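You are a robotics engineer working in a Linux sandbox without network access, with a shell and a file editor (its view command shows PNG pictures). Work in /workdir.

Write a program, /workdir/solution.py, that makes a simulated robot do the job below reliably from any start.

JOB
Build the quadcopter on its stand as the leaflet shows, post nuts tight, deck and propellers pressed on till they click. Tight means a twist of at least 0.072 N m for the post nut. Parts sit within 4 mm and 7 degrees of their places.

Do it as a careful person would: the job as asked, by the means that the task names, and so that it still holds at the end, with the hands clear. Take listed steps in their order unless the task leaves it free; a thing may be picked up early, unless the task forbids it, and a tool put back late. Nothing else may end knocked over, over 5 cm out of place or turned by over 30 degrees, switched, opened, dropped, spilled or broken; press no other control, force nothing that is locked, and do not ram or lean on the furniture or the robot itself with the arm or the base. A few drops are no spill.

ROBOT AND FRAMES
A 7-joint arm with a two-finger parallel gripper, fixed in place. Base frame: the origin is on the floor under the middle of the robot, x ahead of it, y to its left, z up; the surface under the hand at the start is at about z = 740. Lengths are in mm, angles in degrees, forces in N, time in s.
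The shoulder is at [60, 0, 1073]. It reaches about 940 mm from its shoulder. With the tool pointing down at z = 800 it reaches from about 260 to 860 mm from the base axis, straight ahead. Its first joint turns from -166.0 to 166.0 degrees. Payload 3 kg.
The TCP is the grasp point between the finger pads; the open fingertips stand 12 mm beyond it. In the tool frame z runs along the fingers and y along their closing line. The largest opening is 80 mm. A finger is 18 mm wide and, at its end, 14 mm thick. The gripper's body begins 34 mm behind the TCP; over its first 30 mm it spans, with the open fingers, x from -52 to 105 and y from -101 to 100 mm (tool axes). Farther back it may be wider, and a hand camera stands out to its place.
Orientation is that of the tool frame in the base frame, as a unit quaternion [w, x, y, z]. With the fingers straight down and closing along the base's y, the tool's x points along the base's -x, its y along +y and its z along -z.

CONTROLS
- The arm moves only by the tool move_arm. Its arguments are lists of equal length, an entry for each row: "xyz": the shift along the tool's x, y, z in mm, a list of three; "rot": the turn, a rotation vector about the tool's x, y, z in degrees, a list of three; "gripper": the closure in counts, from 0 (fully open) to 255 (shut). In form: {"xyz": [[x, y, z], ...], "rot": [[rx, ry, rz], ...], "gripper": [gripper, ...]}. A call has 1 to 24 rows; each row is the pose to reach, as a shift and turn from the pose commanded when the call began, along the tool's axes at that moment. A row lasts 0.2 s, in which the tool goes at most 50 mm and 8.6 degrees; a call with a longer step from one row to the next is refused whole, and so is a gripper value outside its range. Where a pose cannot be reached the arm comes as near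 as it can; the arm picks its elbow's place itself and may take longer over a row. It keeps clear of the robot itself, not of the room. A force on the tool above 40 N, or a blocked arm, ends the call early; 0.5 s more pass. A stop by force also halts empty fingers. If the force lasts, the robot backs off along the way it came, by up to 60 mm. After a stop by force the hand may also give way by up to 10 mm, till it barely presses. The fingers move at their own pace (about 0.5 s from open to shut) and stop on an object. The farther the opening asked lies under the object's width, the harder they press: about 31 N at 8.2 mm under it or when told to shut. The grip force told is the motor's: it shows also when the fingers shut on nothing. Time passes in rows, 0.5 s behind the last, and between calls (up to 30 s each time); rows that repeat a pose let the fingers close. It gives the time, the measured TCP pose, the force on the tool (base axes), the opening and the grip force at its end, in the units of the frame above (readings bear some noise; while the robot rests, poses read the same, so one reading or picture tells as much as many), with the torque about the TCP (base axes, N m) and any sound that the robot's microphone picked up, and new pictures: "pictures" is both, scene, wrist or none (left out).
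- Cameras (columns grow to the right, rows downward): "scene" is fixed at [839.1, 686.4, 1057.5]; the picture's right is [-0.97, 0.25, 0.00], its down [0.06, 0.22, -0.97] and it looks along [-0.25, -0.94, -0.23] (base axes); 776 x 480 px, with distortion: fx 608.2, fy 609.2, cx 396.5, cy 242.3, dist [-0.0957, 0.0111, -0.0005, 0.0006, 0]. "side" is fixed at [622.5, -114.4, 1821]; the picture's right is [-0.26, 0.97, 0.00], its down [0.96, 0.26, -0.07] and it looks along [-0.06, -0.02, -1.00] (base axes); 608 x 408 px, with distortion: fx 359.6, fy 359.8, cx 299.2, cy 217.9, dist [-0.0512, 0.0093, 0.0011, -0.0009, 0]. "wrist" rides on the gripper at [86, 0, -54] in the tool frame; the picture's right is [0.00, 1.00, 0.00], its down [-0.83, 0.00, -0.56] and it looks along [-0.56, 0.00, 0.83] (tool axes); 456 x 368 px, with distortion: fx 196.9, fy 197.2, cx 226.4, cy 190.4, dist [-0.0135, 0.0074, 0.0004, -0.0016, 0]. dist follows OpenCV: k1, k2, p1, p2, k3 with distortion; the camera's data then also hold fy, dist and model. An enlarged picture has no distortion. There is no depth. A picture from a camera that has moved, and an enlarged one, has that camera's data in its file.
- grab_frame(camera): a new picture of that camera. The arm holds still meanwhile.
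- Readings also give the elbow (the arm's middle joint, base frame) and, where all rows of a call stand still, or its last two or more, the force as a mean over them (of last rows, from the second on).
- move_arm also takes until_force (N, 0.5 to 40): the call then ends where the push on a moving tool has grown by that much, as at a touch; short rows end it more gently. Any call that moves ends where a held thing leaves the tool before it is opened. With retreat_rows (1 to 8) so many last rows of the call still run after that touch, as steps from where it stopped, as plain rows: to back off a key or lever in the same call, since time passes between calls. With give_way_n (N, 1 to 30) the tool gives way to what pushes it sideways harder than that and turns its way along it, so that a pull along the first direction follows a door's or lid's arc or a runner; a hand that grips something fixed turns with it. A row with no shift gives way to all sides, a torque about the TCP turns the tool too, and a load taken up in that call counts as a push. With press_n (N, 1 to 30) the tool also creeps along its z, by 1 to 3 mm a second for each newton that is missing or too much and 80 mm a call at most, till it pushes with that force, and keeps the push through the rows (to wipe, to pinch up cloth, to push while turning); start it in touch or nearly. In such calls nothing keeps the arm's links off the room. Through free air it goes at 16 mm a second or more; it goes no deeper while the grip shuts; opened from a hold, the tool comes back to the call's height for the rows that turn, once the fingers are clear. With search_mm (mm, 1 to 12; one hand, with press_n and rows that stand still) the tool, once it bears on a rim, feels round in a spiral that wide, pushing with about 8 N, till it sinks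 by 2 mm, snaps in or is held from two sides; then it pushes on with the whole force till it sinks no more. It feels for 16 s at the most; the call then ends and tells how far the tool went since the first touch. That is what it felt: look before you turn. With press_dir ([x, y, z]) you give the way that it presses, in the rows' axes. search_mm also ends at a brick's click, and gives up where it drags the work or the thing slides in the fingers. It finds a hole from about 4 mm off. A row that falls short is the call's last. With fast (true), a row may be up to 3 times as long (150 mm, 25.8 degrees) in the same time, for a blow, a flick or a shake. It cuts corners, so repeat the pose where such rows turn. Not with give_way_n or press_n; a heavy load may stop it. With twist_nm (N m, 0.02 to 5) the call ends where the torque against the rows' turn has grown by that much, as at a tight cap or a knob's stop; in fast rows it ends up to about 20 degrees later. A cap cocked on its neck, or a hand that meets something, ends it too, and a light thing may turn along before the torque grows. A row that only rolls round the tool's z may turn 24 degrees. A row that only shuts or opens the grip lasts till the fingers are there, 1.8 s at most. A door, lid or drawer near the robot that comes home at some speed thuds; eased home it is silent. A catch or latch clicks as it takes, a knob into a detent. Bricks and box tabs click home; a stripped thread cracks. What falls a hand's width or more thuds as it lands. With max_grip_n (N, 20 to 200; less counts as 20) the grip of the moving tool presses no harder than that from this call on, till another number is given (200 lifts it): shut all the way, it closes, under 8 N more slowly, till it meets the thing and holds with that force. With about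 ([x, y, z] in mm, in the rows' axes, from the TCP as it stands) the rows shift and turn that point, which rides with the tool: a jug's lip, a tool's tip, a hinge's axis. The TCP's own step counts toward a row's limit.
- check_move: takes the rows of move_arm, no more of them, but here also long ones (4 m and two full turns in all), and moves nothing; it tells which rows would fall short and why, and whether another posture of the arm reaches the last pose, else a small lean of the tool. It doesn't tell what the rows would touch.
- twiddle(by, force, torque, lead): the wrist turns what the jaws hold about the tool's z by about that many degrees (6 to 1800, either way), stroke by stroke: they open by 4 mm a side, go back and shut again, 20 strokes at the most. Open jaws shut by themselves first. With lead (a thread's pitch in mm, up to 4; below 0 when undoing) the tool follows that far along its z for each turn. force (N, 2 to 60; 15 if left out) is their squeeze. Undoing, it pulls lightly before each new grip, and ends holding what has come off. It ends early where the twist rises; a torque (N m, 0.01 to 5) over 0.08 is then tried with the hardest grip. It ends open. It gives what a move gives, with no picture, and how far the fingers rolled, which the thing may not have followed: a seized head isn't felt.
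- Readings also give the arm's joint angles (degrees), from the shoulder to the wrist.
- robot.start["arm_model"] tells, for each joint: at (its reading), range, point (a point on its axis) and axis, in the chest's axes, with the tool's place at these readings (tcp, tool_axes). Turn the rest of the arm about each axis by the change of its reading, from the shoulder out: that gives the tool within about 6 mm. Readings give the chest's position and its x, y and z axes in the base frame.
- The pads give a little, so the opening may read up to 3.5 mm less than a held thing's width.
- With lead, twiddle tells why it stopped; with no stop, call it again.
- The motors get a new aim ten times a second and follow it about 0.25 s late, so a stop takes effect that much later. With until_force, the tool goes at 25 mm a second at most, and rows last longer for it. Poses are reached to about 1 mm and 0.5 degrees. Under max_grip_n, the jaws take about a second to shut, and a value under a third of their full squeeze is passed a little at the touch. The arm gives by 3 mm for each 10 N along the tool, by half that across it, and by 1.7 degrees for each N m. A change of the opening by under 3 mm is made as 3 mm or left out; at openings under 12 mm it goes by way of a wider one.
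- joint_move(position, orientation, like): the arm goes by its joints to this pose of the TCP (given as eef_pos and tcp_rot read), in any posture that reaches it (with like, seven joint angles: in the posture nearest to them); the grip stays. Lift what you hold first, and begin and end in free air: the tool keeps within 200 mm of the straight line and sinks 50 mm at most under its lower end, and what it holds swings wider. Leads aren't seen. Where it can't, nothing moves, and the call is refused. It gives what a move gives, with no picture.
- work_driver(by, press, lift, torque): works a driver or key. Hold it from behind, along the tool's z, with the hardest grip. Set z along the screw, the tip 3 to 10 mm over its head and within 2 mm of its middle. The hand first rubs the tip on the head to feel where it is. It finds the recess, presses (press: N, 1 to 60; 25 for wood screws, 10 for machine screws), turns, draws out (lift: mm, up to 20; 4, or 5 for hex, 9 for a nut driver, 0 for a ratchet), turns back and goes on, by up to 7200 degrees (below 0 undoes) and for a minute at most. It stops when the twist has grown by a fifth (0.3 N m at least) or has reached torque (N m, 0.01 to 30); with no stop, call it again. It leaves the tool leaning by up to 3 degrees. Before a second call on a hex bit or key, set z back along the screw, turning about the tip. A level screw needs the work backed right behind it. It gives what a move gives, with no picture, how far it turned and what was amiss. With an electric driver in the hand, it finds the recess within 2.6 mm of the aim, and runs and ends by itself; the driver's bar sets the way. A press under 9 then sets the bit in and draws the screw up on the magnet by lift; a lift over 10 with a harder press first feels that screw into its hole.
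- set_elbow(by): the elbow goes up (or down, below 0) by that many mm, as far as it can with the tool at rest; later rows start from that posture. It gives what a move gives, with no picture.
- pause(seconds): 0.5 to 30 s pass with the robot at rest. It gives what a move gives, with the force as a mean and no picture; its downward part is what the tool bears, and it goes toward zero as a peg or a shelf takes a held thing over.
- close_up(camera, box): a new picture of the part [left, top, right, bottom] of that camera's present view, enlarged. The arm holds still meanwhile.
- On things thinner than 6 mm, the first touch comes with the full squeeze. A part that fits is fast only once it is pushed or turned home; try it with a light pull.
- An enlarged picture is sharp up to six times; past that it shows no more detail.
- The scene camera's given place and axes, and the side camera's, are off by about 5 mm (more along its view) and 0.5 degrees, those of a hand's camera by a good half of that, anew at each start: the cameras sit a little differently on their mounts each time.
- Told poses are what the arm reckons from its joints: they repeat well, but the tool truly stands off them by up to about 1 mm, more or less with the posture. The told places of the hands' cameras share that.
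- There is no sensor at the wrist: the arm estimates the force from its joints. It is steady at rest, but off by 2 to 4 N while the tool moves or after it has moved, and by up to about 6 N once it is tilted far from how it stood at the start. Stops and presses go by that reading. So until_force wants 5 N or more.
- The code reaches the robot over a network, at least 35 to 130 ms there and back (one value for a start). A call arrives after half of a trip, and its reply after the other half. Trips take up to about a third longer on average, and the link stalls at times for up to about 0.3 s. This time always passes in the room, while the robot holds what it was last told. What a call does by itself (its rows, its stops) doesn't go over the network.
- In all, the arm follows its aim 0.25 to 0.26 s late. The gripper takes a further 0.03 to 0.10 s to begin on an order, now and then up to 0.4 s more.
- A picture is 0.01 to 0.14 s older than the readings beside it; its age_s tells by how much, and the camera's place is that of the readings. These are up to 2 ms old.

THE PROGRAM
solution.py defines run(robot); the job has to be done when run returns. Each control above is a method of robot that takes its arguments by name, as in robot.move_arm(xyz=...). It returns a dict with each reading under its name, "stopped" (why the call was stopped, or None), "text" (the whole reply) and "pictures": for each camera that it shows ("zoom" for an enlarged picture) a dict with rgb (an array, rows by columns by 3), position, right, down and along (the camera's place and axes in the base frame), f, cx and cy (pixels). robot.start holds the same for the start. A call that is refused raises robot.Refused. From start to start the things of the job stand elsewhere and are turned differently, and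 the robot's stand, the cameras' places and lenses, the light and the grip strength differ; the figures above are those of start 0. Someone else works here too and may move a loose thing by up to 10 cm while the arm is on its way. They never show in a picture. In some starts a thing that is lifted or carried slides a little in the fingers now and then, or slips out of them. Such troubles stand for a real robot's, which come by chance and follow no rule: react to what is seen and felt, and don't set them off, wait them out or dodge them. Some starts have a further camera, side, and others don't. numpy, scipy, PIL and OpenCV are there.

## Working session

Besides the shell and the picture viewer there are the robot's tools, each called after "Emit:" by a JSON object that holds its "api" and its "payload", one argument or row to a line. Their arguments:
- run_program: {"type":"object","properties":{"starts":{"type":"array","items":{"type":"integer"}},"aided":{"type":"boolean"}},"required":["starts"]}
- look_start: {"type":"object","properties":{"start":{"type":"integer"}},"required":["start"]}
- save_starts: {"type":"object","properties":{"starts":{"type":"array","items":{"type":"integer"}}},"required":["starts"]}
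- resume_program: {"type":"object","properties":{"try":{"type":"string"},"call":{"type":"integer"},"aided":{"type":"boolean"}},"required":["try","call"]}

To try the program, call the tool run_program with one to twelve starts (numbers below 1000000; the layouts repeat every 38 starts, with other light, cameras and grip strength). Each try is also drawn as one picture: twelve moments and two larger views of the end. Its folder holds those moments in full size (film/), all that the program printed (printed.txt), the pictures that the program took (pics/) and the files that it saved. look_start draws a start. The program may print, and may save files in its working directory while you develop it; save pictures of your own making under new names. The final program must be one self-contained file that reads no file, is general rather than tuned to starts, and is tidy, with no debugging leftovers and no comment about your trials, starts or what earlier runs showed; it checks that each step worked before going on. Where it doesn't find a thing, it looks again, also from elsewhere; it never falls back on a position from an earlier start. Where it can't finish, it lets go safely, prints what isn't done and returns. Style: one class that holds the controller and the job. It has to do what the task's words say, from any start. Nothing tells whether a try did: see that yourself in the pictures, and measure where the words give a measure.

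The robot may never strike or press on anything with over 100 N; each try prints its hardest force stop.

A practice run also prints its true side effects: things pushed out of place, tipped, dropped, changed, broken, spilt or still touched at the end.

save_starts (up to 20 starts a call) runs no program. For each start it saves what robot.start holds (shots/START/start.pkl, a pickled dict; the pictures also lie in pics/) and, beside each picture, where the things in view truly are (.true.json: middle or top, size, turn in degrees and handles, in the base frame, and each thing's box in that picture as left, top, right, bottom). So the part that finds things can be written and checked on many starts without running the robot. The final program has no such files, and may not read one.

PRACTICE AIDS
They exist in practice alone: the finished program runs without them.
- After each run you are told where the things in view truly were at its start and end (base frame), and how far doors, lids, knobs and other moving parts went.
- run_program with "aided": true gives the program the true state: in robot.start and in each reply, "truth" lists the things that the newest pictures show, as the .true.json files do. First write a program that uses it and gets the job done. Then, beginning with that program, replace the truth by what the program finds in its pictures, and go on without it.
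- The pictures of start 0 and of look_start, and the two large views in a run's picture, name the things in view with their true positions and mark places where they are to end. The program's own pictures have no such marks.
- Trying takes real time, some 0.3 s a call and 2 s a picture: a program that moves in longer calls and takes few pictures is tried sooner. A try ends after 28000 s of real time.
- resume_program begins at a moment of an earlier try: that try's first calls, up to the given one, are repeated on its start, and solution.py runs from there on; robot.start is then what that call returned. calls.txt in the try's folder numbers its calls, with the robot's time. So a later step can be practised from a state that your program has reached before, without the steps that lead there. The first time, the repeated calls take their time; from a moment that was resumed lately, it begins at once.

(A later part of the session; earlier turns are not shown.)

```bash
cd /workdir && cat dev/p3.py dev/p5.py
```

```text
    def overview(self):
        """Pictures from above that cover the bench around the stand: enlarged ones, and whole ones."""
        near, wide = [], []
        for x, y in ((90, -310), (90, 0), (90, 310), (-160, 310), (-160, 0), (-160, -310)):
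            self.look_down(apply(self.stand, (x, y, 0)), 390, [(0, 22), (12, 10), (22, 0), (22, -15), (35, -15)])
            near.append(self.shoot(apply(self.stand, [(x + a, y + b, 0) for a in (-170, 170) for b in (-200, 200)])))
            wide.append(self.shoot())
        return near, wide

    def sample(self, view, image, height=0.0):
        """An image's values where a picture shows the map's cells at a height; -1 where it does not show them."""
        local = apply(inv(view["told"] @ self.mount) @ self.stand, GRID + (0, 0, height))
        image = np.where(view["masks"]["fingers"], -1, image).astype(np.float32)
        return cv2.remap(image, project(view, local).astype(np.float32), None, cv2.INTER_NEAREST, borderValue=-1)

    def within(self, region, points):
        """Which points lie in a region of the map."""
        cells = np.round((apply(inv(self.stand), points) - GRID[0, 0])[..., :2] / CELL).astype(int)
        cells = np.clip(cells, 0, np.array(region.shape) - 1)
        return region[cells[..., 0], cells[..., 1]]

    def outline(self, view, things):
        """Where a picture shows some things."""
        image = np.zeros(view["smooth"].shape[:2], np.uint8)
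        for thing in things:
            local = inv(view["told"] @ self.mount) @ thing["pose"]
            for points, _ in self.models[thing["kind"]]["solids"]:
                points = apply(local, points)
                if points[:, 2].min() > 5:
                    cv2.fillConvexPoly(image, cv2.convexHull(project(view, points).astype(np.int32)), 1)
        return image > 0

    def chart(self, views):
        """Map the table and its mats, and find the leaflet: the outline that hides the table from every side."""
        samples = {colour: np.array([self.sample(view, self.mask(view, colour)) for view in views])
                   for colour in ("mat", "green", "table")}
        seen = {colour: values.max(0) for colour, values in samples.items()}
        mat = np.sum(samples["mat"] > 0.5, axis=0) > np.sum(samples["mat"] >= 0, axis=0) / 2
        green = span_of(seen["green"] > 0.5)
        table = span_of((seen["table"] > 0.5) | green)
        self.regions = {"table": table, "green": green, "mat": span_of(mat & grown(table, -2), 3000)}
        bare = np.max(list(seen.values()), axis=0)
        covered = np.where(table & (bare >= 0), 1 - 2 * bare, 0).astype(np.float32)
        tries = []
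        for yaw in np.arange(-40, 40, 1.5):
            kernel = np.zeros((141, 141), np.float32)
            for out, sign in ((-6, 1), (6, -1)):
                rim = apply(pose(yaw=yaw), [(x, y * (210 + out), 0) for x, y in ((-90, -1), (out, -1), (out, 1), (-90, 1))])
                cv2.polylines(kernel, [np.round(rim[:, 1::-1] / CELL + 70).astype(np.int32)], False, sign, 2)
            score = cv2.filter2D(covered, -1, kernel / np.abs(kernel).sum(), borderType=cv2.BORDER_CONSTANT)
            tries.append((score.max(), *GRID.reshape(-1, 3)[score.argmax()], yaw))
        score, *place = max(tries)
        if score < 0.35:
            raise Setback("the leaflet is not to be seen")
        place = self.fit(self.models["leaflet"], self.stand @ pose(*place), views, (5, 5, 0, 0, 0, 1), (6, 4, 3))[0]
        self.leaflet = {"kind": "leaflet", "pose": place}

    def cloud(self, thing):
        return apply(thing["pose"], self.models[thing["kind"]]["cloud"])

    def take_stock(self, near, wide, kinds):
        """Find the loose parts of some kinds anew: the likeliest ones that do not lie in one another."""
        self.loose = [thing for thing in self.loose if thing["kind"] not in kinds]
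        bench, found = grown(self.regions["table"], 4), []
        for kind, view in itertools.product(kinds, near):
            for score, place in self.spot(kind, view, lambda points: self.within(bench, points), COUNTS.get(kind, 1) + 1,
                                          [self.leaflet] + self.built):
                if score > 0.35:
                    place, shown = self.fit(self.models[kind], place, [view], (3, 3, 5, 2, 2, 4), (3, 2, 1.5, 1))
                    found.append({"kind": kind, "pose": place, "score": score * shown ** 2, "eye": view["told"][:3, 3]})
        for thing in sorted(found, key=lambda thing: -thing["score"]):
            alike = [other for other in self.loose + self.built if other["kind"] in guises(thing["kind"])]
            if thing["score"] > 0.2 and len(alike) < COUNTS.get(thing["kind"], 1):
                taken = cKDTree(np.vstack([np.zeros((1, 3))] + [self.cloud(other) for other in self.loose])[:, :2])
                if np.mean(taken.query(self.cloud(thing)[:, :2])[0] < 3) < 0.3:
                    ray = thing["pose"][:3, 3] - thing.pop("eye")
                    guesses = [pose(*ray * (self.table + height - thing["pose"][2, 3]) / ray[2]) @ thing["pose"] for height in (0, 10)]
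                    thing["pose"] = max((self.fit(self.models[thing["kind"]], guess, near + wide, (2, 2, 2, 2, 2, 2), (3, 2, 1.5))
                                         for guess in guesses), key=lambda item: item[1])[0]
                    self.loose.append(thing)

    def carve(self, views):
        """Map what else stands on the bench: the space in front of which no picture shows bare table or mat."""
        inner = grown(self.regions["table"], -6)
        on_mat = grown(self.regions["mat"], -1)
        lands = {"mat": grown(self.regions["mat"], 2), "green": grown(self.regions["green"], 2),
                 "table": ~on_mat & ~grown(self.regions["green"], -1)}
        known = self.loose + self.built + [self.leaflet, {"kind": "stand", "pose": self.stand}]
        images = []
        for view in views:
            pixels = np.indices(view["smooth"].shape[1::-1]).T
            places = self.ground(view, pixels.reshape(-1, 2), self.table).reshape(*pixels.shape[:2], 3)
            bare = sum(self.mask(view, colour) * self.within(land, places) for colour, land in lands.items()) > 0.7
            bare = grown(grown(bare, 2), -2) if view["f"] > 1.2 * self.wide["f"] else bare
            bare |= grown(self.outline(view, known), 3)
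            block = grown(self.mask(view, "table") > 0.4, 1) & self.within(on_mat, places)
            images.append([np.where(self.within(inner, places), free, -1) for free in (bare, bare | block)])
        points, below = [], inner
        for height in (9, 15, 23, 32, 45, 57, 70):
            seen = np.array([self.sample(view, pair[height > 10], height) for view, pair in zip(views, images)])
            sure = np.sum(seen == 0, axis=0) >= (1 if height < 10 else 2)
            below = inner & (seen.max(0) < 1) & (sure | below & (height > 10))
            below = binary_opening(below, np.ones((9, 9) if height > 32 else (2, 2)))
            points.append(GRID[below & ~grown(below, -1) | below & (np.indices(inner.shape).sum(0) % 3 == 0)] + (0, 0, height))
        rear = GRID[self.regions["table"]][:, 0].min()
        wall = np.mgrid[rear:rear + 1, -660:660:20, 0:700:20].reshape(3, -1).T
        self.scenery = np.vstack([apply(self.stand, np.vstack(points + [wall])), self.cloud(self.leaflet)])

    # ------------------------------------------------------------ the job

    def survey(self, kinds):
        """Look over the bench again for the loose parts of some kinds."""
        near, wide = self.overview()
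        self.take_stock(near, wide, kinds)
        self.carve(near + wide)

    def get_ready(self):
        """Find the stand, calibrate the camera on it, and map the bench with its parts."""
        for _ in range(3):
            try:
                first = self.find_stand()
                near, wide = self.overview()
                self.calibrate(first + near)
                self.chart(near + wide)
                self.take_stock(near, wide, [kind for kind in SHAPES if kind != "nut"])
                return self.carve(near + wide)
            except Setback as why:
                self.report(why)
        raise Setback("the bench could not be mapped")

    def twiddle(self, by, **options):
        """Turn the nut between the fingers. Returns how far they rolled, and whether the twist asked for was reached."""
        reply = self.command("twiddle", by=by, lead=PITCH * np.sign(by), **options)
        self.opening = self.width
        return abs(reply.get("fingers rolled", 0.0)), "torque" in str(reply["stopped"])

    def tighten(self):
        """Run the held nut down its post until it is tight, and let it go. One that binds on the way is taken off again."""
        held, self.held, turned = self.held, None, 0.0
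        for twist in TWISTS:
            rolled, tight = self.twiddle(1800, torque=twist)
            turned += rolled
            if tight and turned > RUN_DOWN:
                self.held = held
                return self.let_go(2)
        for _ in range(3):
            self.twiddle(-1800)
            if abs(self.width - held["width"]) < 3:
                self.held, self.opening = held, 0
                raise Setback("the nut did not run down its post")
        raise Stuck("a nut neither goes down its post nor comes off")

    def press_on(self, thing, force):
        """Press the middle of a seated part with the shut fingertips."""
        face = thing["pose"] @ pose(z=PRESS_FACE[family(thing["kind"])])
        cloud, turn = self.nearby(face[:3, 3]), yaw_of(self.tool) - yaw_of(face)
        for lean, yaw in itertools.product((0, 12, -12), sorted(QUARTERS, key=lambda yaw: abs(wrap(yaw - turn)))):
            tool = pose(*face[:3, 3], yaw_of(face) + yaw, lean) @ DOWN @ pose(9 * np.sign(lean), 0, -12)
            if self.ease(raised(tool, 3), 0, cloud) > 1:
                self.travel(raised(tool, 35))
                self.jaws(0)
                self.settle(raised(tool, 5))
                self.descend(raised(tool, -3), 6.0, 1.0)
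                self.push(force, 10)
                self.glide(raised(self.tool, HOVER), 15.0)
                self.jaws(40)
                return
        raise Setback(f"the fingers have no room over the {thing['kind']}")

    def press_home(self):
        """Press the held part on until it clicks: the deck in the grip, and else with the fingertips once it is let go."""
        if self.held["kind"] == "deck" and not self.clicked:
            self.push(25, 10)
        thing = self.let_go(2)
        self.loose.append(thing)
        for force in (25, 30, 30):
            if not self.clicked:
                self.press_on(thing, force)
        if not self.clicked:
            raise Setback(f"the {thing['kind']} does not click")
        self.forget(thing)
        return thing

    def recover(self):
        """Lift the hand clear, put down what it still holds, and open it."""
        self.glide(raised(self.tool, max(0.0, self.table + 110 - self.tool[2, 3])), 15.0)
        if self.held:
            self.set_down()
        self.jaws(80)

    def report(self, why):
        print("Trying again:", why)

    def install(self, kind, seats, fasten=None):
        """Fit a part of a kind in one of some seats, check it, and try again after setbacks. Returns the part."""
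        for attempt in range(8):
            try:
                if attempt:
                    self.recover()
                if attempt in (3, 6):
                    self.survey(list(SHAPES))
                self.make_way({"kind": kind, "pose": seats[0][0]["pose"] @ seats[0][1]})
                base, offset = self.fetch(kind, seats)
                self.insert(base, offset)
                thing = fasten() if fasten else self.let_go(2)
            except Setback as why:
                self.report(why)
                continue
            seated = self.inspect(thing, base["pose"] @ offset)
            if seated or fasten:
                if not seated:
                    thing["pose"] = base["pose"] @ offset
                    print(f"The {kind} is fastened, but the pictures do not confirm its place.")
                self.built.append(thing)
                return thing
            self.report(f"the {kind} does not sit right")
            self.loose.append(thing)
        raise Setback(f"the {kind} could not be fitted")

    def build(self):
        """The leaflet's steps."""
        stand = {"kind": "stand", "pose": self.stand}
        plate = self.install("plate", [(stand, pose(z=19.3))])
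        arms = {yaw: self.install(kind, [(plate, pose(yaw=yaw) @ pose(58.15, 0, 3.2))])
                for kind, yaw in (("red arm", 45), ("red arm", 315), ("black arm", 135), ("black arm", 225))}
        self.install("power board", [(plate, pose(z=7.6, yaw=yaw)) for yaw in QUARTERS])
        for post in QUARTERS:
            self.install("nut", [(plate, pose(yaw=post) @ pose(20, 20, 10.9, yaw)) for yaw in range(0, 360, 45)], self.tighten)
        self.install("camera", [(plate, pose(48, 0, 3.1))])
        self.install("autopilot", [(plate, pose(z=26.8))])
        deck = self.install("deck", [(plate, pose(z=34.7, yaw=yaw)) for yaw in ENDS], self.press_home)
        self.install("battery", [(deck, pose(z=3.8, yaw=yaw)) for yaw in ENDS])
        for corner, colour in ((45, "white"), (225, "white"), (135, "orange"), (315, "orange")):
            self.install(colour + " propeller", [(arms[corner], pose(54.9, 0, 23.3, yaw)) for yaw in ENDS], self.press_home)

    def retire(self):
        """End with empty, open fingers high over the bench."""
        for _ in range(3):
            try:
                self.recover()
                self.glide(raised(self.tool, max(0.0, self.table + 220 - self.tool[2, 3])))
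                return
            except Setback as why:
                self.report(why)
        if self.held:
            self.descend(raised(self.tool, self.table + 12 - self.tool[2, 3]))
            self.let_go()

    def work(self):
        """Do the job as far as it goes, and tell what is left."""
        try:
            self.get_ready()
            self.build()
        except (Setback, Stuck) as why:
            print("Giving up:", why)
        self.retire()
        left = {kind: COUNTS.get(kind, 1) - sum(thing["kind"] == kind for thing in self.built) for kind in SHAPES if kind != "lying nut"}
        left = [f"{count} x {kind}" for kind, count in left.items() if count]
        print("Not fitted: " + ", ".join(left) if left else "The quadcopter is built.")


def run(robot):
    QuadcopterBuilder(robot).work()
```

```bash
cd /workdir && sed -n 1,235p dev/p4.py
```

```text
    # ------------------------------------------------------------ measuring parts

    def corners(self, thing):
        return apply(thing["pose"], self.models[thing["kind"]]["corners"])

    def middle(self, thing):
        return apply(thing["pose"], self.models[thing["kind"]]["middle"])

    def neighbours(self, thing):
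        """The known things that may hide some of a thing."""
        things = [other for other in self.loose + self.built if other is not thing]
        return [other for other in things if norm(self.middle(other) - self.middle(thing)) < 130]

    def forget(self, thing):
        self.loose = [other for other in self.loose if other is not thing]

    def sight(self, thing):
        """Look down on a loose part; if it has been moved, find it by its colours. Returns a picture of it."""
        expected = self.middle(thing)
        others = [other for other in self.loose if other is not thing]
        for aims, away in ((AIMS, 0), (AIMS[2:], 90)):
            self.look_down(expected, 220, aims, away)
            view = self.shoot(self.corners(thing), 14)
            place, shown = self.fit(self.models[thing["kind"]], thing["pose"], [view], (4, 4, 1, 1, 1, 4), (4, 3, 2, 1.4, 1, 0.7))
            if shown > 0.75:
                thing["pose"] = place
                return view
            view = self.shoot(expected, 150)
            found = [{"kind": kind, "pose": place, "score": score} for kind in guises(thing["kind"])
                     for score, place in self.spot(kind, view, lambda p: norm(p - expected, axis=1) < 170, 3,
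                                                   others + self.built + [self.leaflet]) if score > 0.35]
            found = [item for item in found if all(norm(self.middle(item) - self.middle(other)) > 14 for other in others)]
            if found:
                thing.update(max(found, key=lambda item: item["score"] - norm(self.middle(item) - expected) / 900))
                if norm(self.middle(thing) - expected) > 40:
                    self.look_down(self.middle(thing), 220, aims)
                return self.shoot(self.corners(thing), 14)
        self.forget(thing)
        raise Setback(f"the {thing['kind']} is not where it was")

    def locate(self, thing):
        """Look at a loose part from two sides, and measure it and the blocks around it."""
        views = [self.sight(thing)]
        self.look_down(self.middle(thing), 190, AIMS[2:], away=70)
        views.append(self.shoot(self.corners(thing), 14))
        if not self.measure(thing, views):
            self.forget(thing)
            raise Setback(f"the {thing['kind']} does not look as it should")
        self.map_blocks(thing, views)

    def measure(self, thing, views):
        """Fit a loose part to pictures. It may lie flat, on a block, or lean on something. Tells whether they show it."""
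        centre = self.middle(thing)
        places = [(kind, place) for kind in guises(thing["kind"])
                  for _, place in self.spot(kind, views[0], lambda p: norm(p - centre, axis=1) < 70, 1)]
        guesses = [(thing["kind"], thing["pose"])] + [(kind, place @ start) for start in STARTS for kind, place in places]
        blockers, best = [other for other in self.built if norm(self.middle(other) - centre) < 130], (0.0, None, None)
        for kind, guess in guesses:
            T, shown = self.fit(self.models[kind], guess, views, (4, 4, 6, 6, 6, 5), (4, 3, 2, 1.4, 1, 0.7, 0.5), blockers)
            best = max(best, (shown, kind, T), key=lambda item: item[0])
            if shown > 0.88:
                break
        shown, kind, T = best
        if shown < 0.55:
            return False
        if kind == "lying nut":
            T = T @ pose(z=7) @ pose(roll=-np.degrees(np.arctan2(T[2, 1], T[2, 2]))) @ pose(z=-7)
        if slant_of(T[:3, 2]) < 4:
            level, fine = self.fit(self.models[kind], pose(*T[:3, 3], yaw_of(T)), views, (1, 1, 1, 0, 0, 1), (1.5, 1, 0.7, 0.5), blockers)
            T = level if fine > shown - 0.06 else T
        sunk = self.table - 0.6 - apply(T, self.models[kind]["corners"])[:, 2].min()
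        if sunk > 0:
            T = self.fit(self.models[kind], raised(T, sunk), views, (2, 2, 0, 0, 0, 1), (2.5, 1.5, 1), blockers)[0]
        thing.update(kind=kind, pose=T)
        return True

    def map_blocks(self, thing, views):
        """Add to the scenery the wooden blocks that close pictures show on the mat around a part."""
        cells = np.mgrid[-90:90:2, -90:90:2, 0:1].T[0] + (*self.middle(thing)[:2], self.table + 10)
        alike = [other for other in self.loose + self.built if {"brass", "orange"} & set(self.patterns[other["kind"]]["groups"])]
        wood = self.within(grown(self.regions["mat"], -3), cells)
        for view in views:
            image = (self.mask(view, "table") > 0.5) & ~grown(self.outline(view, alike + [{"kind": "stand", "pose": self.stand}]), 4)
            pixels = project(view, apply(inv(view["told"] @ self.mount), cells)).astype(np.float32)
            wood &= cv2.remap(image.astype(np.uint8), pixels, None, cv2.INTER_NEAREST) > 0
        wood = binary_opening(wood, np.ones((3, 3)))
        self.scenery = np.vstack([self.scenery, cells[wood & ~grown(wood, -2)] - (0, 0, 1)])

    def check_held(self):
        """Measure where the part sits in the fingers, as it may have slid or turned. Tells whether it was found there."""
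        held, model = self.held, self.models[self.held["kind"]]
        view = {**self.shoot(apply(self.tool @ held["pose"], model["corners"]), 8), "held": []}
        blockers = self.neighbours({**held, "pose": self.tool @ held["pose"]})
        mix = (held["pose"][:3, :3] ** 2).T
        slack = lambda *sizes: np.sqrt(np.r_[mix @ np.square(sizes[:3]), mix @ np.square(sizes[3:])])
        T, shown = self.fit(model, view["tool"] @ held["pose"], [view], slack(1, 1, 0.3, 0.5, 0.7, 1.5),
                            (1.5, 1, 0.7, 0.5, 0.35), blockers)
        slides = [pose(x, 0, z + 6, 0, turn) @ pose(z=-6) @ held["pose"]
                  for x, z, turn in itertools.product((0, -3, 3), (0, 3.5), (0, -6, 6, -14, 14, -26, 26))]
        twists = [pose(z=6, roll=roll) @ pose(z=-6) @ held["pose"] @ pose(yaw=yaw)
                  for roll, yaw in itertools.product((0, -3.5, 3.5), (0, -6, 6, -13, 13, -21, 21, -30, 30))]
        for enough, guesses, sizes in ((0.75, slides, (3, 1, 3, 0.5, 8, 1.5)), (0.66, twists, (2, 1, 2, 3, 4, 4))):
            if shown < enough:
                other = max((self.fit(model, view["tool"] @ guess, [view], slack(*sizes), (3, 2, 1.4, 1, 0.7, 0.5, 0.35), blockers)
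                             for guess in guesses), key=lambda item: item[1])
                T, shown = other if other[1] > shown + 0.12 else (T, shown)
        if shown > 0.45:
            held["pose"] = inv(view["tool"]) @ T
        return shown > 0.45

    # ------------------------------------------------------------ taking and setting down

    def ease(self, tool, opening, cloud):
        """The room that the hand has on its way down to a pose; -1 if it cannot get there."""
        if apply(tool, [(x, y * (opening / 2 + 14), 12) for x in (-9, 9) for y in (-1, 1)])[:, 2].min() < self.table - 0.8:
            return -1.0
        if self.room(tool, opening, cloud[:400]) < 0:
            return -1.0
        room = min(self.room(tool, opening, cloud), self.room(tool, opening, cloud, fingers=False) - 3)
        for height in np.linspace(0, HOVER, 3 + int(slant_of(tool[:3, 2]) / 4))[1:]:
            if room > 0:
                room = min(room, self.room(raised(tool, height), opening, cloud))
        joints = self.posture(tool) if room > 0 else None
        return -1.0 if joints is None or self.posture(raised(tool, HOVER), joints) is None else room

    def nearby(self, point, but=None):
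        """The obstacles around a point, the nearest first."""
        cloud = self.obstacles(but)
        away = norm(cloud[:, :2] - point[:2], axis=1)
        return cloud[np.argsort(away)[:np.sum(away < 300)]]

    def has_balked(self, tool):
        """Whether the fingertips have been at about such a pose before, to no avail."""
        return any(norm(apply(T, TIP) - apply(tool, TIP)) < 5 and abs(T[:3, 1] @ tool[:3, 1]) > 0.97 for T in self.balked)

    def choose_grip(self, thing, ways, fits=lambda grip, width: True):
        """The first of some grips that has good room around a part, else the one with most: (grip, width, opening)."""
        cloud, own, best = self.nearby(self.middle(thing), thing), self.cloud(thing), (0.7, None)
        over = cKDTree(own[:, :2]).query(cloud[:, :2], distance_upper_bound=2.0)[1]
        if np.any(cloud[over < len(own), 2] > own[:, 2].max() + 4):
            return None
        for grip, width in ways:
            tool = thing["pose"] @ grip
            if self.has_balked(tool):
                continue
            for opening in (min(80, width + 10), width + 5):
                room = min(self.ease(tool, opening, cloud), 2.5)
                score = room + (opening - width - 5) / 5
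                if (room > 0.7 and score > best[0] and self.room(tool, opening, own) > 0.3
                        and self.room(tool, opening, own, fingers=False) > 2 and fits(grip, width)):
                    best = score, (grip, width, opening)
            if best[0] > 3.4:
                break
        return best[1]

    def descend(self, goal, force=8.0, stride=3.0):
        """Go down to a pose until a touch; one high up is tried again. Returns how far above it the tool has stayed."""
        left = np.inf
        for _ in range(4):
            stopped = self.glide(goal, stride, until_force=force)["stopped"]
            before, left = left, self.tool[2, 3] - goal[2, 3]
            if left < (1.5 if stopped else 0.4) or before - left < 0.7:
                break
        return left

    def grasp(self, thing, grip, width, opening):
        """Take a part and lift it."""
        model = self.models[thing["kind"]]
        self.travel(raised(thing["pose"] @ grip, HOVER))
        self.jaws(opening)
        T, shown = self.fit(model, thing["pose"], [self.shoot(self.corners(thing), 8)], (2, 2, 0.15, 0, 0, 2),
                            (2.5, 1.7, 1.1, 0.7, 0.5), self.neighbours(thing))
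        if shown < 0.5:
            raise Setback(f"the {thing['kind']} has moved")
        thing["pose"] = T
        self.settle(raised(T @ grip, max(8.0, self.corners(thing)[:, 2].max() + 14 - (T @ grip)[2, 3])))
        if self.descend(T @ grip) > 1.5:
            self.balked.append(T @ grip)
            raise Setback(f"the fingers met something beside the {thing['kind']}")
        self.jaws(0)
        if not -4 < self.width - width < 2.5:
            self.jaws(opening)
            raise Setback(f"the fingers did not get the {thing['kind']}")
        inside = inv(self.tool) @ T
        self.held = {"kind": thing["kind"], "width": self.width, "pose": nudge(step_of(inside @ grip) * (1, 0, 1, 0, 1, 0)) @ inv(grip)}
        self.forget(thing)
        if T[2, 3] > self.table + 3:
            under = self.cloud(thing)
            under[:, 2] = self.table + 10
            self.scenery = np.vstack([self.scenery, under[norm(under[:, :2] - self.middle(thing)[:2], axis=1) < 28]])
        self.check_held()
        self.glide(raised(self.tool, HOVER), 15.0)

    def let_go(self, gap=3.5):
        """Open the fingers and lift them off the part. Returns it as a thing."""
        thing = {"kind": self.held["kind"], "pose": self.tool @ self.held["pose"]}
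        opening, self.held = min(80.0, max(self.held["width"] + 1 + 2 * gap, self.width)), None
        self.jaws(opening)
        with contextlib.suppress(Setback):
            self.glide(raised(self.tool, HOVER), 15.0)
        return thing

    def free_spots(self):
        """Places on the mat within easy reach, the roomiest first."""
        cloud = self.obstacles()
        spots = apply(self.stand, GRID[::4, ::4][grown(self.regions["mat"], -6)[::4, ::4]])
        room = cKDTree(cloud[:, :2]).query(spots[:, :2])[0]
        reach = norm(spots[:, :2] - self.shoulder[:2], axis=1)
        score = np.minimum(room, 90) - np.maximum(np.abs(reach - 530) - 170, 0) / 2 - 0.04 * norm(spots - self.tool[:3, 3], axis=1)
        chosen = []
        for spot in spots[np.argsort(-score)]:
            if len(chosen) < 150 and all(norm(spot - other) > 20 for other in chosen):
                chosen.append(spot)
        return chosen

    def lowered(self, place, lean=None):
        """The tool's pose that sets the held part down on a place. With lean, the part comes down a little aslant."""
        inside = self.held["pose"]
        tool = place @ inv(inside)
        if lean is not None:
            tool = pose(yaw=yaw_of(tool), pitch=lean) @ DOWN
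            tool[:3, 3] = place[:3, 3] - apply(tool, inside[:3, 3])
        low = min(apply(tool @ inside, self.models[self.held["kind"]]["corners"])[:, 2].min(),
                  apply(tool, [(-9, 0, 12), (9, 0, 12)])[:, 2].min() - 0.5)
        return raised(tool, self.table - low)

    def parking(self, wanted, leans):
        """A free place for the held part, and the first of some leans that serves; if it can be, a place where it can then be taken as wanted."""
        kind, spots, found = self.held["kind"], self.free_spots(), []
        tree = cKDTree(self.obstacles()[:, :2])
        for lean, gap, spot, turn in itertools.product(leans, (16, 6), spots, sorted(range(-180, 180, 20), key=abs)):
            if len(found) > 200 or found and lean != found[0][1]:
                break
            place = pose(*spot, yaw_of(self.tool @ self.held["pose"]) + turn) @ pose(*-self.models[kind]["middle"][:2])
```

```bash
cd /workdir && sed -n 235,460p dev/p4.py; cat dev/plan.py dev/devrun.py dev/mk.sh dev/par.sh; cat /tmp/t2.py
```

```text
            place = pose(*spot, yaw_of(self.tool @ self.held["pose"]) + turn) @ pose(*-self.models[kind]["middle"][:2])
            thing = {"kind": kind, "pose": place}
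            cloud = self.cloud(thing)
            if (tree.query(cloud[:, :2], distance_upper_bound=gap)[0].min() > gap and self.within(self.regions["mat"], cloud).all()
                    and self.ease(self.lowered(place, lean), self.held["width"] + 9, self.nearby(spot)) > 3):
                found.append((thing, lean))
                if wanted(thing):
                    return thing, lean
        if not found:
            raise Setback(f"there is no free place for the {kind}")
        return found[0]

    def set_down(self, wanted=lambda thing: True, leans=()):
        """Put the held part on a free place of the mat; on another one if something is in the way. Returns it."""
        up = self.held["pose"][:3, 2]
        leans = leans or (None, np.clip(np.degrees(np.arctan2(up[0], -up[2])), -20, 35), 0)
        for _ in range(3):
            thing, lean = self.parking(wanted, leans)
            self.travel(raised(self.lowered(thing["pose"], lean), HOVER))
            sure = self.check_held()
            if self.descend(raised(self.lowered(thing["pose"], lean), -0.3), 6.0, 2.0) < 4 or not sure:
                break
            self.scenery = np.vstack([self.scenery, self.cloud(thing)])
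        self.let_go()
        self.loose.append(thing)
        return thing

    def any_grip(self, thing):
        """A grip that serves to shift a part."""
        T, ways = thing["pose"], SHIFTS[family(thing["kind"])]
        level = inv(T) @ pose(*T[:3, 3], yaw_of(T))
        return self.choose_grip(thing, ways + [(level @ grip, width) for grip, width in ways if slant_of(T[:3, 2]) > 1])

    def any_drag(self, thing):
        """A way to slide a part out of a place that is too tight to grip it, as (tool pose, shift); or None."""
        centre, own = self.middle(thing), self.cloud(thing)
        cloud = self.nearby(centre, thing)
        beside = cKDTree(cloud[cloud[:, 2] > self.table + 2])
        low = own[own[:, 2] < self.table + 9]
        gap = lambda way: beside.query((low if len(low) else own) + way)[0].min()
        ways = [apply(pose(yaw=heading), (length, 0, 0)) for length in (22, 40, 60, 90)[:1 if thing["kind"] == "lying nut" else 4]
                for heading in range(0, 360, 15)]
        ways = [way for way in ways if min(gap(way * k) for k in np.linspace(0.15, 1, 12)) > min(gap(0), 4) - 0.5
                and self.within(grown(self.regions["table"], -8), centre + way)]
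        ways.sort(key=lambda way: norm(way) / 3 - min(gap(way), 30))
        ways = list(itertools.islice((way for way in ways if self.any_grip({**thing, "pose": pose(*way) @ thing["pose"]})), 6)) or ways
        for room, lean, way, turn in itertools.product((3, 0.7), (0, 15, 30), ways[:12], (90, 270, 0, 180, 45, 135, 225, 315)):
            tool = pose(*centre, np.degrees(np.arctan2(way[1], way[0])) + turn, lean) @ DOWN @ pose(z=-12)
            while self.room(tool, 0, own) < 1.5:
                tool = raised(tool, 0.5)
            if not self.has_balked(tool) and all(self.ease(pose(*way * k) @ raised(tool, -2), 0, cloud) > room for k in np.linspace(0, 1, 5)):
                return tool, way
        return None

    def drag(self, thing, tool, way):
        """Slide a part along under the shut fingertips."""
        self.balked.append(tool)
        self.travel(raised(tool, HOVER))
        self.jaws(0)
        if self.descend(raised(tool, -2.5), 6.0, 2.0) > 6:
            raise Setback(f"the fingers met something over the {thing['kind']}")
        step = np.r_[way @ tool[:3, :3], 0, 0, 0]
        self.rows([step * k for k in np.r_[np.zeros(5), np.linspace(0.1, 1, 14), 1, 1]], press_n=7, press_dir=(-tool[2, :3]).tolist())
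        self.glide(raised(self.tool, 8), 2.0)
        self.glide(raised(self.tool, HOVER), 15.0)
        self.jaws(80)
        thing["pose"] = pose(*way) @ thing["pose"]

    def shift(self, thing, wanted):
        """Bring a measured part nearer to a place where it can be taken as wanted. Returns it."""
        if way := self.any_grip(thing):
            self.grasp(thing, *way)
            return self.set_down(wanted)
        if way := self.any_drag(thing):
            self.drag(thing, *way)
            return thing
        raise Setback(f"the fingers have no room at the {thing['kind']}")

    def make_way(self, coming):
        """Move the loose parts that the fingers could not get at once another part is in its seat."""
        def free(thing, alone=False):
            loose, built = self.loose, self.built
            self.loose, self.built = [] if alone else loose, built + [coming]
            way = self.any_grip(thing)
            self.loose, self.built = loose, built
            return way is not None

        def hemmed_in(thing):
            return not free(thing) and (self.any_grip(thing) or not free(thing, alone=True) and self.any_drag(thing))

        for thing in list(self.loose):
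            if (thing["kind"] in COUNTS or thing["kind"] != coming["kind"]) and norm(self.middle(thing) - self.middle(coming)) < 220:
                if hemmed_in(thing):
                    self.locate(thing)
                    if hemmed_in(thing):
                        self.shift(thing, free)

    def fetch(self, kind, seats):
        """Get a part of a kind into the fingers so that it can go to one of some seats. Returns that seat."""
        reached = {}

        def fits(grip, width):
            if id(grip) not in reached:
                reached[id(grip)] = self.seat_for(kind, grip, width, seats)
            return reached[id(grip)] is not None

        def plan(thing):
            if thing["kind"] == "lying nut":
                return self.choose_grip(thing, GRIPS["lying nut"])
            return self.choose_grip(thing, GRIPS[family(kind)], fits)

        if not any(thing["kind"] in guises(kind) for thing in self.loose):
            self.survey(guises(kind))
        things = [thing for thing in self.loose if thing["kind"] in guises(kind)]
        if not things:
            raise Setback(f"no {kind} is to be seen")
        thing = min(things, key=lambda thing: (thing["kind"] != kind, 0 if plan(thing) else 1 if self.any_grip(thing) else 2))
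        for _ in range(8):
            self.locate(thing)
            way = plan(thing)
            if way is None:
                thing = self.shift(thing, plan)
                continue
            self.grasp(thing, *way)
            if thing["kind"] == kind:
                return reached[id(way[0])]
            self.held.update(kind="nut", pose=self.held["pose"] @ NUT_ON_SIDE)
            thing = self.set_down(plan, leans=(-28, -22))
        raise Setback(f"the {kind} could not be taken")

    # ------------------------------------------------------------ fitting parts

    def clearance(self, kind, tool, width):
        """How far above a pose the fingers have room to let a part go; None if they have none."""
        cloud = self.nearby(tool[:3, 3])
        for room, height in itertools.product((1.2, 0.3), np.arange(0, DROP.get(family(kind), 0) + 0.1, 0.5)):
            if self.ease(raised(tool, height), width + 5, cloud) > room:
                return height
        return None

    def seat_for(self, kind, grip, width, seats):
        """The seat, as (base, offset), that the hand reaches best with a grip; None if it reaches none."""
        choices = []
        for base, offset in seats:
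            tool = base["pose"] @ offset @ grip
            joints = self.posture(tool)
            if joints is not None and self.clearance(kind, tool, width) is not None:
                choices.append((abs(joints[6] - self.arm["range"][6].mean()), base, offset))
        return min(choices, key=lambda item: item[0])[1:] if choices else None

    def remeasure(self, base, views):
        """Fit a part of the build to pictures anew. Tells whether they show it."""
        kind = base["kind"]
        if kind == "plate" and sum(thing["kind"] == "nut" for thing in self.built) == 4:
            kind = "stack"
        blockers = [thing for thing in self.built if thing is not base and (kind, thing["kind"]) != ("stack", "nut")]
        T, shown = self.fit(self.models[kind], base["pose"], views, (1, 1, 0.4, 0.1, 0.1, 1), (2, 1.4, 1, 0.7, 0.5, 0.35), blockers)
        if shown > 0.45:
            base["pose"] = T
        return shown > 0.45

    def line_up(self, base, offset):
        """Bring the held part just over the height at which it enters its seat. Returns the tool's pose when seated."""
        kind = self.held["kind"]
        entry = ENTRY[family(kind)]
        goal = lambda: base["pose"] @ offset @ inv(self.held["pose"])
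        scene = np.vstack([apply(base["pose"] @ offset, self.models[kind]["corners"]), self.corners(base)])
        # A propeller's blade hides the motor from straight above, so the first look is from beside it.
        self.travel(raised(goal(), entry + 45) @ pose(y=28 if family(kind) == "propeller" else 0))
        for look in range(4):
            sure = look > 1 or self.check_held()
            seen = self.remeasure(base, [self.shoot(scene, 4)])
            if not look and not (sure and seen):
                raise Setback(f"the {base['kind'] if sure else kind} does not look as it should")
            miss = step_of(inv(self.tool) @ raised(goal(), entry + 3))
            if norm(miss[:2]) < 0.45 and abs(miss[2]) < 1.5 and norm(miss[3:]) < 0.6:
                break
            if self.clearance(kind, raised(goal(), 1.0), self.held["width"] - 2) is None or kind == "nut" and not self.runs_true():
                raise Setback(f"the {kind} has slid in the fingers")
            self.glide(raised(goal(), entry + 3), 12.0)
        return goal()

    def runs_true(self):
        """Whether the held nut sits on the axis about which the wrist turns."""
        return norm(self.held["pose"][:2, 3]) < 2.2 and slant_of(self.held["pose"][:3, 2]) < 4

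    def push(self, force, count, **options):
        """Press straight down with a force for some rows, and ease off again."""
        self.rows([np.zeros(6)] * count, press_n=force, press_dir=(-self.tool[2, :3]).tolist(), **options)
        self.glide(raised(self.tool, 0.3 * max(self.force[2] - 4, 0)))

    def insert(self, base, offset):
        """Lower the held part into its seat. If it stays on the rim, line it up again, and then feel round for the way in."""
        kind = self.held["kind"]
        for attempt in range(3):
            goal = self.line_up(base, offset)
            drop = self.clearance(kind, goal, self.held["width"])
            drop = DROP.get(family(kind), 0) if drop is None else drop
            short = goal[2, 3] + drop + SHORT.get(family(kind), 2.5)
            self.clicked = False
            self.descend(raised(goal, drop or -1.0), 7.0, 1.5)
            if attempt and self.tool[2, 3] > short and not drop:
                self.push(8, 3, search_mm=2.5)
            if self.tool[2, 3] < short or self.clicked:
                return
            self.glide(raised(self.tool, ENTRY[family(kind)] + 10), 15.0)
        raise Setback(f"the {kind} does not go into its seat")

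    def inspect(self, thing, seat):
        """Measure a part that has been let go at its seat, from two sides. Tells whether it sits there."""
        model = self.models[thing["kind"]]
        views = [self.shoot(apply(seat, model["corners"]), 8)]
        with contextlib.suppress(Setback):
            self.look_down(seat[:3, 3], 170, AIMS[1:], away=70)
            views.append(self.shoot(apply(seat, model["corners"]), 8))
        round_part = family(thing["kind"]) in ("nut", "propeller")
        starts = [np.eye(4), pose(z=4)] + [pose(yaw=yaw) for yaw in (-5, 5, -11, 11, -18, 18) if round_part]
        fits = [self.fit(model, seat @ start, views, (2, 2, 2, 2, 2, 2), (2.5, 1.7, 1.1, 0.7, 0.5), self.built) for start in starts]
        thing["pose"], shown = max(fits, key=lambda item: item[1] + 0.04 * (item is fits[0]))
        off = step_of(inv(seat) @ thing["pose"])
        return shown > 0.55 and norm(off[:2]) < 3 and abs(off[2]) < 3 and norm(off[3:5 if round_part else 6]) < 3.5
"""offline dry run of the planner"""
from off import *
import time
class Sim(QuadcopterBuilder):
    def locate(s,t): pass
    def survey(s,k): pass
    def check_held(s): return True
    def travel(s,g):
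        s.real_travel(g)
    def real_travel(s,g): QuadcopterBuilder.travel(s,g)
    def swing(s,j): s.joints=j; s.tool=s.forward(j)[0]
    def glide(s,g,*a,**k):
        s.tool=g; j=s.posture(g,s.joints); s.joints=s.joints if j is None else j; return {'stopped':None}
    def descend(s,g,*a,**k): s.glide(g); return 0
    def jaws(s,o): s.opening=o; s.width=o
    def grasp(s,t,g,w,o):
        s.travel(raised(t['pose']@g,HOVER))
        s.out.append(f"{t['kind'][:3]}{'' if slant_of(g[:3,2])<1 else '/%.0f'%slant_of(g[:3,2])}{'' if o-w>6 else 'n'}")
        s.held={'kind':t['kind'],'width':w,'pose':inv(g)}; s.width=w; s.loose=[o for o in s.loose if o is not t]; s.glide(raised(t['pose']@g,HOVER))
        if t['pose'][2,3]>s.table+3:
            u=s.cloud(t); u[:,2]=s.table+10; s.scenery=np.vstack([s.scenery,u[norm(u[:,:2]-s.middle(t)[:2],axis=1)<28]])
    def insert(s,base,off):
        s.travel(raised(base['pose']@off@inv(s.held['pose']),55)); s.glide(base['pose']@off@inv(s.held['pose']))
    def tighten(s,*a): return s.let_go(2)
    def push(s,*a,**k): pass
    def press_on(s,t,f): super().press_on(t,f); s.clicked=True; s.out.append('P%.0f'%slant_of(s.tool[:3,2]))
    def press_home(s): s.clicked=False; return super().press_home()
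    def rows(s,*a,**k): pass
    def settle(s,g): s.glide(g)
    def drag(s,t,*a):
        p=s.middle(t); super().drag(t,*a); s.out.append(f"DRAG{t['kind'][:3]}{norm(s.middle(t)-p):.0f}")
    def inspect(s,*a): s.out.append('|'); return True
    def report(s,why): raise why
    def set_down(s,*a,**k):
        t=super().set_down(*a,**k); s.out.append('v'); return t
def dry(b):
    b.__class__=Sim; b.out=[]; b.clicked=False; b.balked=[]; b.built=[]; b.held=None; b.glide(b.viewpoint(b.stand[:3,3],300,0,20,0))
    try: b.build()
    except Setback as e: b.out.append('FAIL '+str(e))
    return ' '.join(b.out).replace(' |','|')
if __name__=='__main__':
    for n in sys.argv[1:]:
        t=time.time(); b=restore(n if '_' in n else f'014_start{n}','ready'); print(n,dry(b),f'{time.time()-t:.0f}s',flush=True)
import sys,time,pickle,traceback
sys.path.insert(0,'/workdir/dev')
from quad import *
import quad
np.set_printoptions(precision=2,suppress=True,linewidth=200)
KEYS="mean force,joints allow a turn about the tool's z of,stopped,text,clock,eef_pos,tcp_rot,wrist_force,torque,gripper_width,grasp_force,joint angles,elbow,chest position,chest axes,pictures,truth,arm_model,stops so far,strokes".split(",")
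class Dev(QuadcopterBuilder):
    """logs fits and calls"""
    def __init__(s,robot):
        s.logf=open('log.txt','a'); s.n=0; s.pics=0; s.clock=0; s.last=None; s.t0=time.process_time()
        super().__init__(robot); s.n=0; s.truth=None
        class R:
            Refused=robot.Refused
            def __getattr__(_,name):
                def call(**k):
                    try: r=getattr(robot,name)(**k)
                    except robot.Refused as e:
                        s.log('REFUSED',name,e,'from',s.joints,s.tool[:3,3],'to',{a:np.round(b,2).tolist() for a,b in k.items()} if name=='joint_move' else ''); raise
                    if name=='close_up': s.shot=r
                    if r.get('truth') is not None: s.truth=r['truth']
                    return r
                return call
        s.robot=R()
    def log(s,*a):
        print(f'[{s.n} t{s.clock:.0f}]',*a,file=s.logf,flush=True)
    def note(s,r):
        s.n+=1; s.clock=r.get('clock',0); s.reply=r
        if r.get('stopped') and 'as much as was asked' not in r['stopped']: s.log('   STOP:',r['stopped'][:100],'F',np.array(r['wrist_force']),'w',r['gripper_width'],'at',s.rel(pose(*r['eef_pos'])) if s.stand is not None else '')
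        for key in r:
            if key not in KEYS and not key.startswith('stopped in'): s.log('   key:',key,r[key])
        return super().note(r)
    def shoot(s,*a,**k):
        b=s.tool; s.n+=1; s.view=super().shoot(*a,**k); d=step_of(inv(b)@s.tool)
        return s.view
    def rel(s,T): 
        T=inv(s.stand)@T; return f'{T[:3,3]} yaw {yaw_of(T):.1f} tilt {slant_of(T[:3,2]):.1f}'
    def fit(s,model,T,views,*a,**k):
        r=super().fit(model,T,views,*a,**k); s.last=(model,r,views,a[2] if len(a)>2 else k.get('blockers',()))
        s.fits=getattr(s,'fits',[])+[s.last]; return r
    def snap(s,tag,T=None):
        c=[f for f in getattr(s,'fits',[]) if T is None or np.allclose(f[1][0],T,atol=1e-6)] or [s.last]
        model,(T,sh),views,bl=c[-1]; s.fits=[]; ims=[]
        for v in views[-2:]:
            im=np.clip(v['smooth'],0,255).astype(np.uint8)
            idx=s.visible(model,T,v,bl)
            for p in project(v,apply(inv(v['told']@s.mount)@T,model['points'][idx])): cv2.circle(im,(int(round(p[0])),int(round(p[1]))),0,(0,255,0),-1)
            ims.append(im)
        s.pics+=1; cv2.imwrite(f'o{s.pics:03d}_{tag.replace(" ","_")}.jpg',np.hstack(ims)[:,:,::-1],[1,92]); return f'shown {sh:.2f} o{s.pics:03d}'
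    def locate(s,t):
        s.fits=[]; before=s.middle(t)
        try: super().locate(t)
        finally:
            n=len(s.fits); s.log('locate',t['kind'],s.rel(t['pose']),f'moved {norm(s.middle(t)-before):.1f} fits {n}',s.snap('loc_'+t['kind'],t['pose']) if s.last else '')
    def true_off(s,t):
        m=s.middle(t); c=[x for x in s.truth or [] if x['name'].split()[-1]==t['kind'].split()[-1].replace('autopilot','board')]
        if not c: return ''
        x=min(c,key=lambda x:norm(x['centre']-m))
        return f"TRUE {np.round((x['centre']-m)@s.tool[:3,:3],1)} tilt {x['tilt']}" if norm(x['centre']-m)<40 else ''
    def check_held(s,*a,**k):
        s.fits=[]; b=s.held['pose']
        try: return super().check_held(*a,**k)
        finally:
            n=len(s.fits)
            if n: s.keep('held',s.view,kind=s.held['kind'],before=b,after=s.held['pose'])
            if s.held: s.log('  held',s.held['kind'],'w',s.width,'d',step_of(s.held['pose']@inv(b))[3:],'dp',s.held['pose'][:3,3]-b[:3,3],'fits',n,s.snap('held',s.tool@s.held['pose']) if n else '',s.true_off({**s.held,'pose':s.tool@s.held['pose']}))
    def remeasure(s,base,views):
        b=base['pose']
        try: return super().remeasure(base,views)
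        finally: s.log('  base',base['kind'],step_of(inv(b)@base['pose']),s.snap('base'))
    def grasp(s,t,g,w,o):
        s.log('grasp',t['kind'],'grip',g[:3,3],f'yaw {yaw_of(g):.0f} lean {slant_of(g[:3,2]):.0f} w {w} o {o}')
        super().grasp(t,g,w,o)
    def descend(s,goal,*a,**k):
        r=super().descend(goal,*a,**k); s.log('  descend left',round(r,2),'err',step_of(inv(goal)@s.tool),'F',s.force); return r
    def set_down(s,*a,**k):
        t=super().set_down(*a,**k); s.log('set down',t['kind'],s.rel(t['pose'])); return t
    def inspect(s,t,seat):
        r=super().inspect(t,seat); s.log('inspect',t['kind'],r,step_of(inv(seat)@t['pose']),s.snap('insp',t['pose']),s.true_off(t)); return r
    def state(s): return {k:getattr(s,k) for k in ('stand','table','scenery','regions','leaflet','loose','built','held','mount','gains','opening','eye')}
    def save(s,tag):
        s.log('SAVE',tag,f'cpu {time.process_time()-s.t0:.0f}'); pickle.dump(s.state(),open(f'state_{tag}.pkl','wb'))
def _keep(s,tag,v,**k):
    import pickle
    d=dict(tag=tag,n=s.n,rgb=s.shot['pictures']['zoom']['rgb'],told=v['told'],f=v['f'],centre=v['centre'],tool=v['tool'],width=v['width'],mount=s.mount,gains=s.gains,truth=s.truth,**k)
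    with open('held.pkl','ab') as f: pickle.dump(d,f)
Dev.keep=_keep
_fp=Dev.fit_pads
def fit_pads(s,v,g):
    s.fits=[]; r=_fp(s,v,g); s.log('pads',r,round(max(f[1][1] for f in s.fits),2),'mount',step_of(s.mount),'table',round(s.stand[2,3],2)); return r
Dev.fit_pads=fit_pads
def left(s,base,off): return step_of(inv(base['pose']@off)@s.tool@s.held['pose']) if s.held else ''
def wrapm(name,before=None,after=None):
    f=getattr(Dev,name)
    def g(s,*a,**k):
        if before: before(s,*a,**k)
        r=f(s,*a,**k)
        if after: after(s,r,*a,**k)
        return r
    setattr(Dev,name,g)
Dev.report=lambda s,why: (s.log('SETBACK',why),print('setback:',str(why)[:70]),s.save(f'back{s.n}'))
wrapm('install',lambda s,kind,*a: s.log('== INSTALL',kind),lambda s,*a: s.save(str(len(s.built))))
wrapm('drag',lambda s,t,tool,way: s.log('DRAG',t['kind'],s.rel(t['pose']),'tool',s.rel(tool)),lambda s,r,t,*a: s.log('  dragged to',s.rel(t['pose'])))
def ins(s,base,off): s.seat=(base,off)
wrapm('insert',ins,lambda s,r,b,o: s.log('  inserted',left(s,b,o)))
wrapm('push',lambda s,f,c,**k: s.log('  push',f,k,'from',left(s,*s.seat)),lambda s,r,*a,**k: s.log('  pushed',left(s,*s.seat),s.force,'clicked',s.clicked))
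wrapm('press_on',lambda s,t,f: s.log('  press_on',f),lambda s,r,t,f: s.log('  press_on done',s.clicked))
wrapm('survey',lambda s,k: s.log('SURVEY',k),lambda s,r,k: s.log('  surveyed',len(s.loose)))
wrapm('get_ready',None,lambda s,r: (s.save('ready'),s.log(len(s.loose),'things')))
_tw=Dev.twiddle
STRIP=()
def twiddle(s,by,**k):
    r=_tw(s,by,**k); s.log('  twiddle',by,k,r,'z',round(s.tool[2,3],1),'F',s.force)
    import os
    if r[1] and int(os.getcwd().split('start')[-1]) in STRIP and sum(t['kind']=='nut' for t in s.built)==3:
        for tq in (0.11,0.15,0.2,0.27,0.35): s.log('  STRIP',tq,_tw(s,90,torque=tq),s.reply['stopped'])
    return r
Dev.twiddle=twiddle
def whole(robot,state=None):
    b=Dev(robot)
    try: b.work()
    except Exception as e: b.log(traceback.format_exc()); print(repr(e),len(b.built))
    b.log('END',len(b.built),s_(b)); b.save('end')
def s_(b): return b.reply.get('stops so far')
#!/bin/bash
cd /workdir/dev; cat p1.py p2.py p3.py p4.py p5.py > quad.py
#!/bin/bash
# par.sh script args... : splits args over two processes
s=$1; shift; a=(); b=(); i=0; for x in "$@"; do if ((i++%2)); then b+=($x); else a+=($x); fi; done
timeout 500 /workdir/dev/py $s "${a[@]}" >/tmp/p1.txt 2>&1 & timeout 500 /workdir/dev/py $s "${b[@]}" >/tmp/p2.txt 2>&1; wait; cat /tmp/p1.txt /tmp/p2.txt
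from plan import *
np.set_printoptions(precision=0,suppress=True,linewidth=200)
def trav(s,goal):
    try: QuadcopterBuilder.travel(s,goal)
    except Setback:
        cloud=s.obstacles()
        print('from',s.joints,s.tool[:3,3],'r',norm(s.tool[:2,3]-s.shoulder[:2]).round(),'goal',goal[:3,3],slant_of(goal[:3,2]).round(),'held',s.held and s.held['kind'])
        for level in (0,110,170,250,330):
            start, end = (raised(T, max(0, s.table + level - T[2, 3])) for T in (s.tool, goal))
            first, last = s.posture(start, s.joints, 0.3), s.posture(end, None, 0.3)
            print(level,first,last)
            if first is None: first=s.joints
            if last is not None: print('   ',np.array([s.room(s.forward(j)[0], s.width, cloud, carried=True) for j in np.linspace(first,last,12)]))
        raise
Sim.real_travel=trav
for n in ('018_start23','018_start22'): print(dry(restore(n,'ready')))
```

```bash
cd /workdir && dev/mk.sh && timeout 500 dev/py /tmp/t2.py
```

```text
from [-29.  12.   0. 146.  -0.  21. -29.] [ 455. -221.  831.] r 452.0 goal [ 327. -141.  800.] 44.0 held None
0 [-29.  12.   0. 146.  -0.  21. -29.] [ -18.    5.    0.  169. -125.   40.   -7.]
    [23. 14.  8.  5. 18. 20. 16. 14. 15. 19. 24. 29.]
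110 [-29.   9.   0. 147.  -0.  24. -29.] None
170 [-29.  -0.   0. 146.  -0.  34. -29.] None
250 [-29. -10.   0. 143.  -0.  47. -29.] None
330 [-29. -16.   0. 137.  -0.  60. -29.] None
pla v pla| red/15| redn| bla| bla/15| pow| lyi/45 v nut| lyi/45 v nut| FAIL no clear way to a pose
from [ 29.   4.   0. 166.  77.  14.  37.] [334. 113. 800.] r 296.0 goal [299. 417. 801.] 15.0 held orange propeller
0 [ 29.   4.   0. 166.  77.  14.  37.] [ 66.  21.   0. 142.  58.   9.  93.]
    [26.  8.  2.  1. -3.  4.  4.  6.  9. 20. 30. 30.]
110 None [ 63.  12.   0. 146.  40.  12. 109.]
    [26. 10.  8.  1. -1. 19. 24. 23. 25. 30. 30. 30.]
170 None None
250 [ 16. -43.   0. 171.  19.  51.  88.] None
330 [ 14. -50.   0. 163.  16.  66.  92.] None
pla/15 v pla| red/15| red| bla| bla| pow| lyi v lyi/45 v nut| lyi v lyi/45 v nut| lyi v lyi/45 v nut| lyi v lyi/45 v nut| cam| aut| dec P0| bat| ora/15 FAIL no clear way to a pose
```

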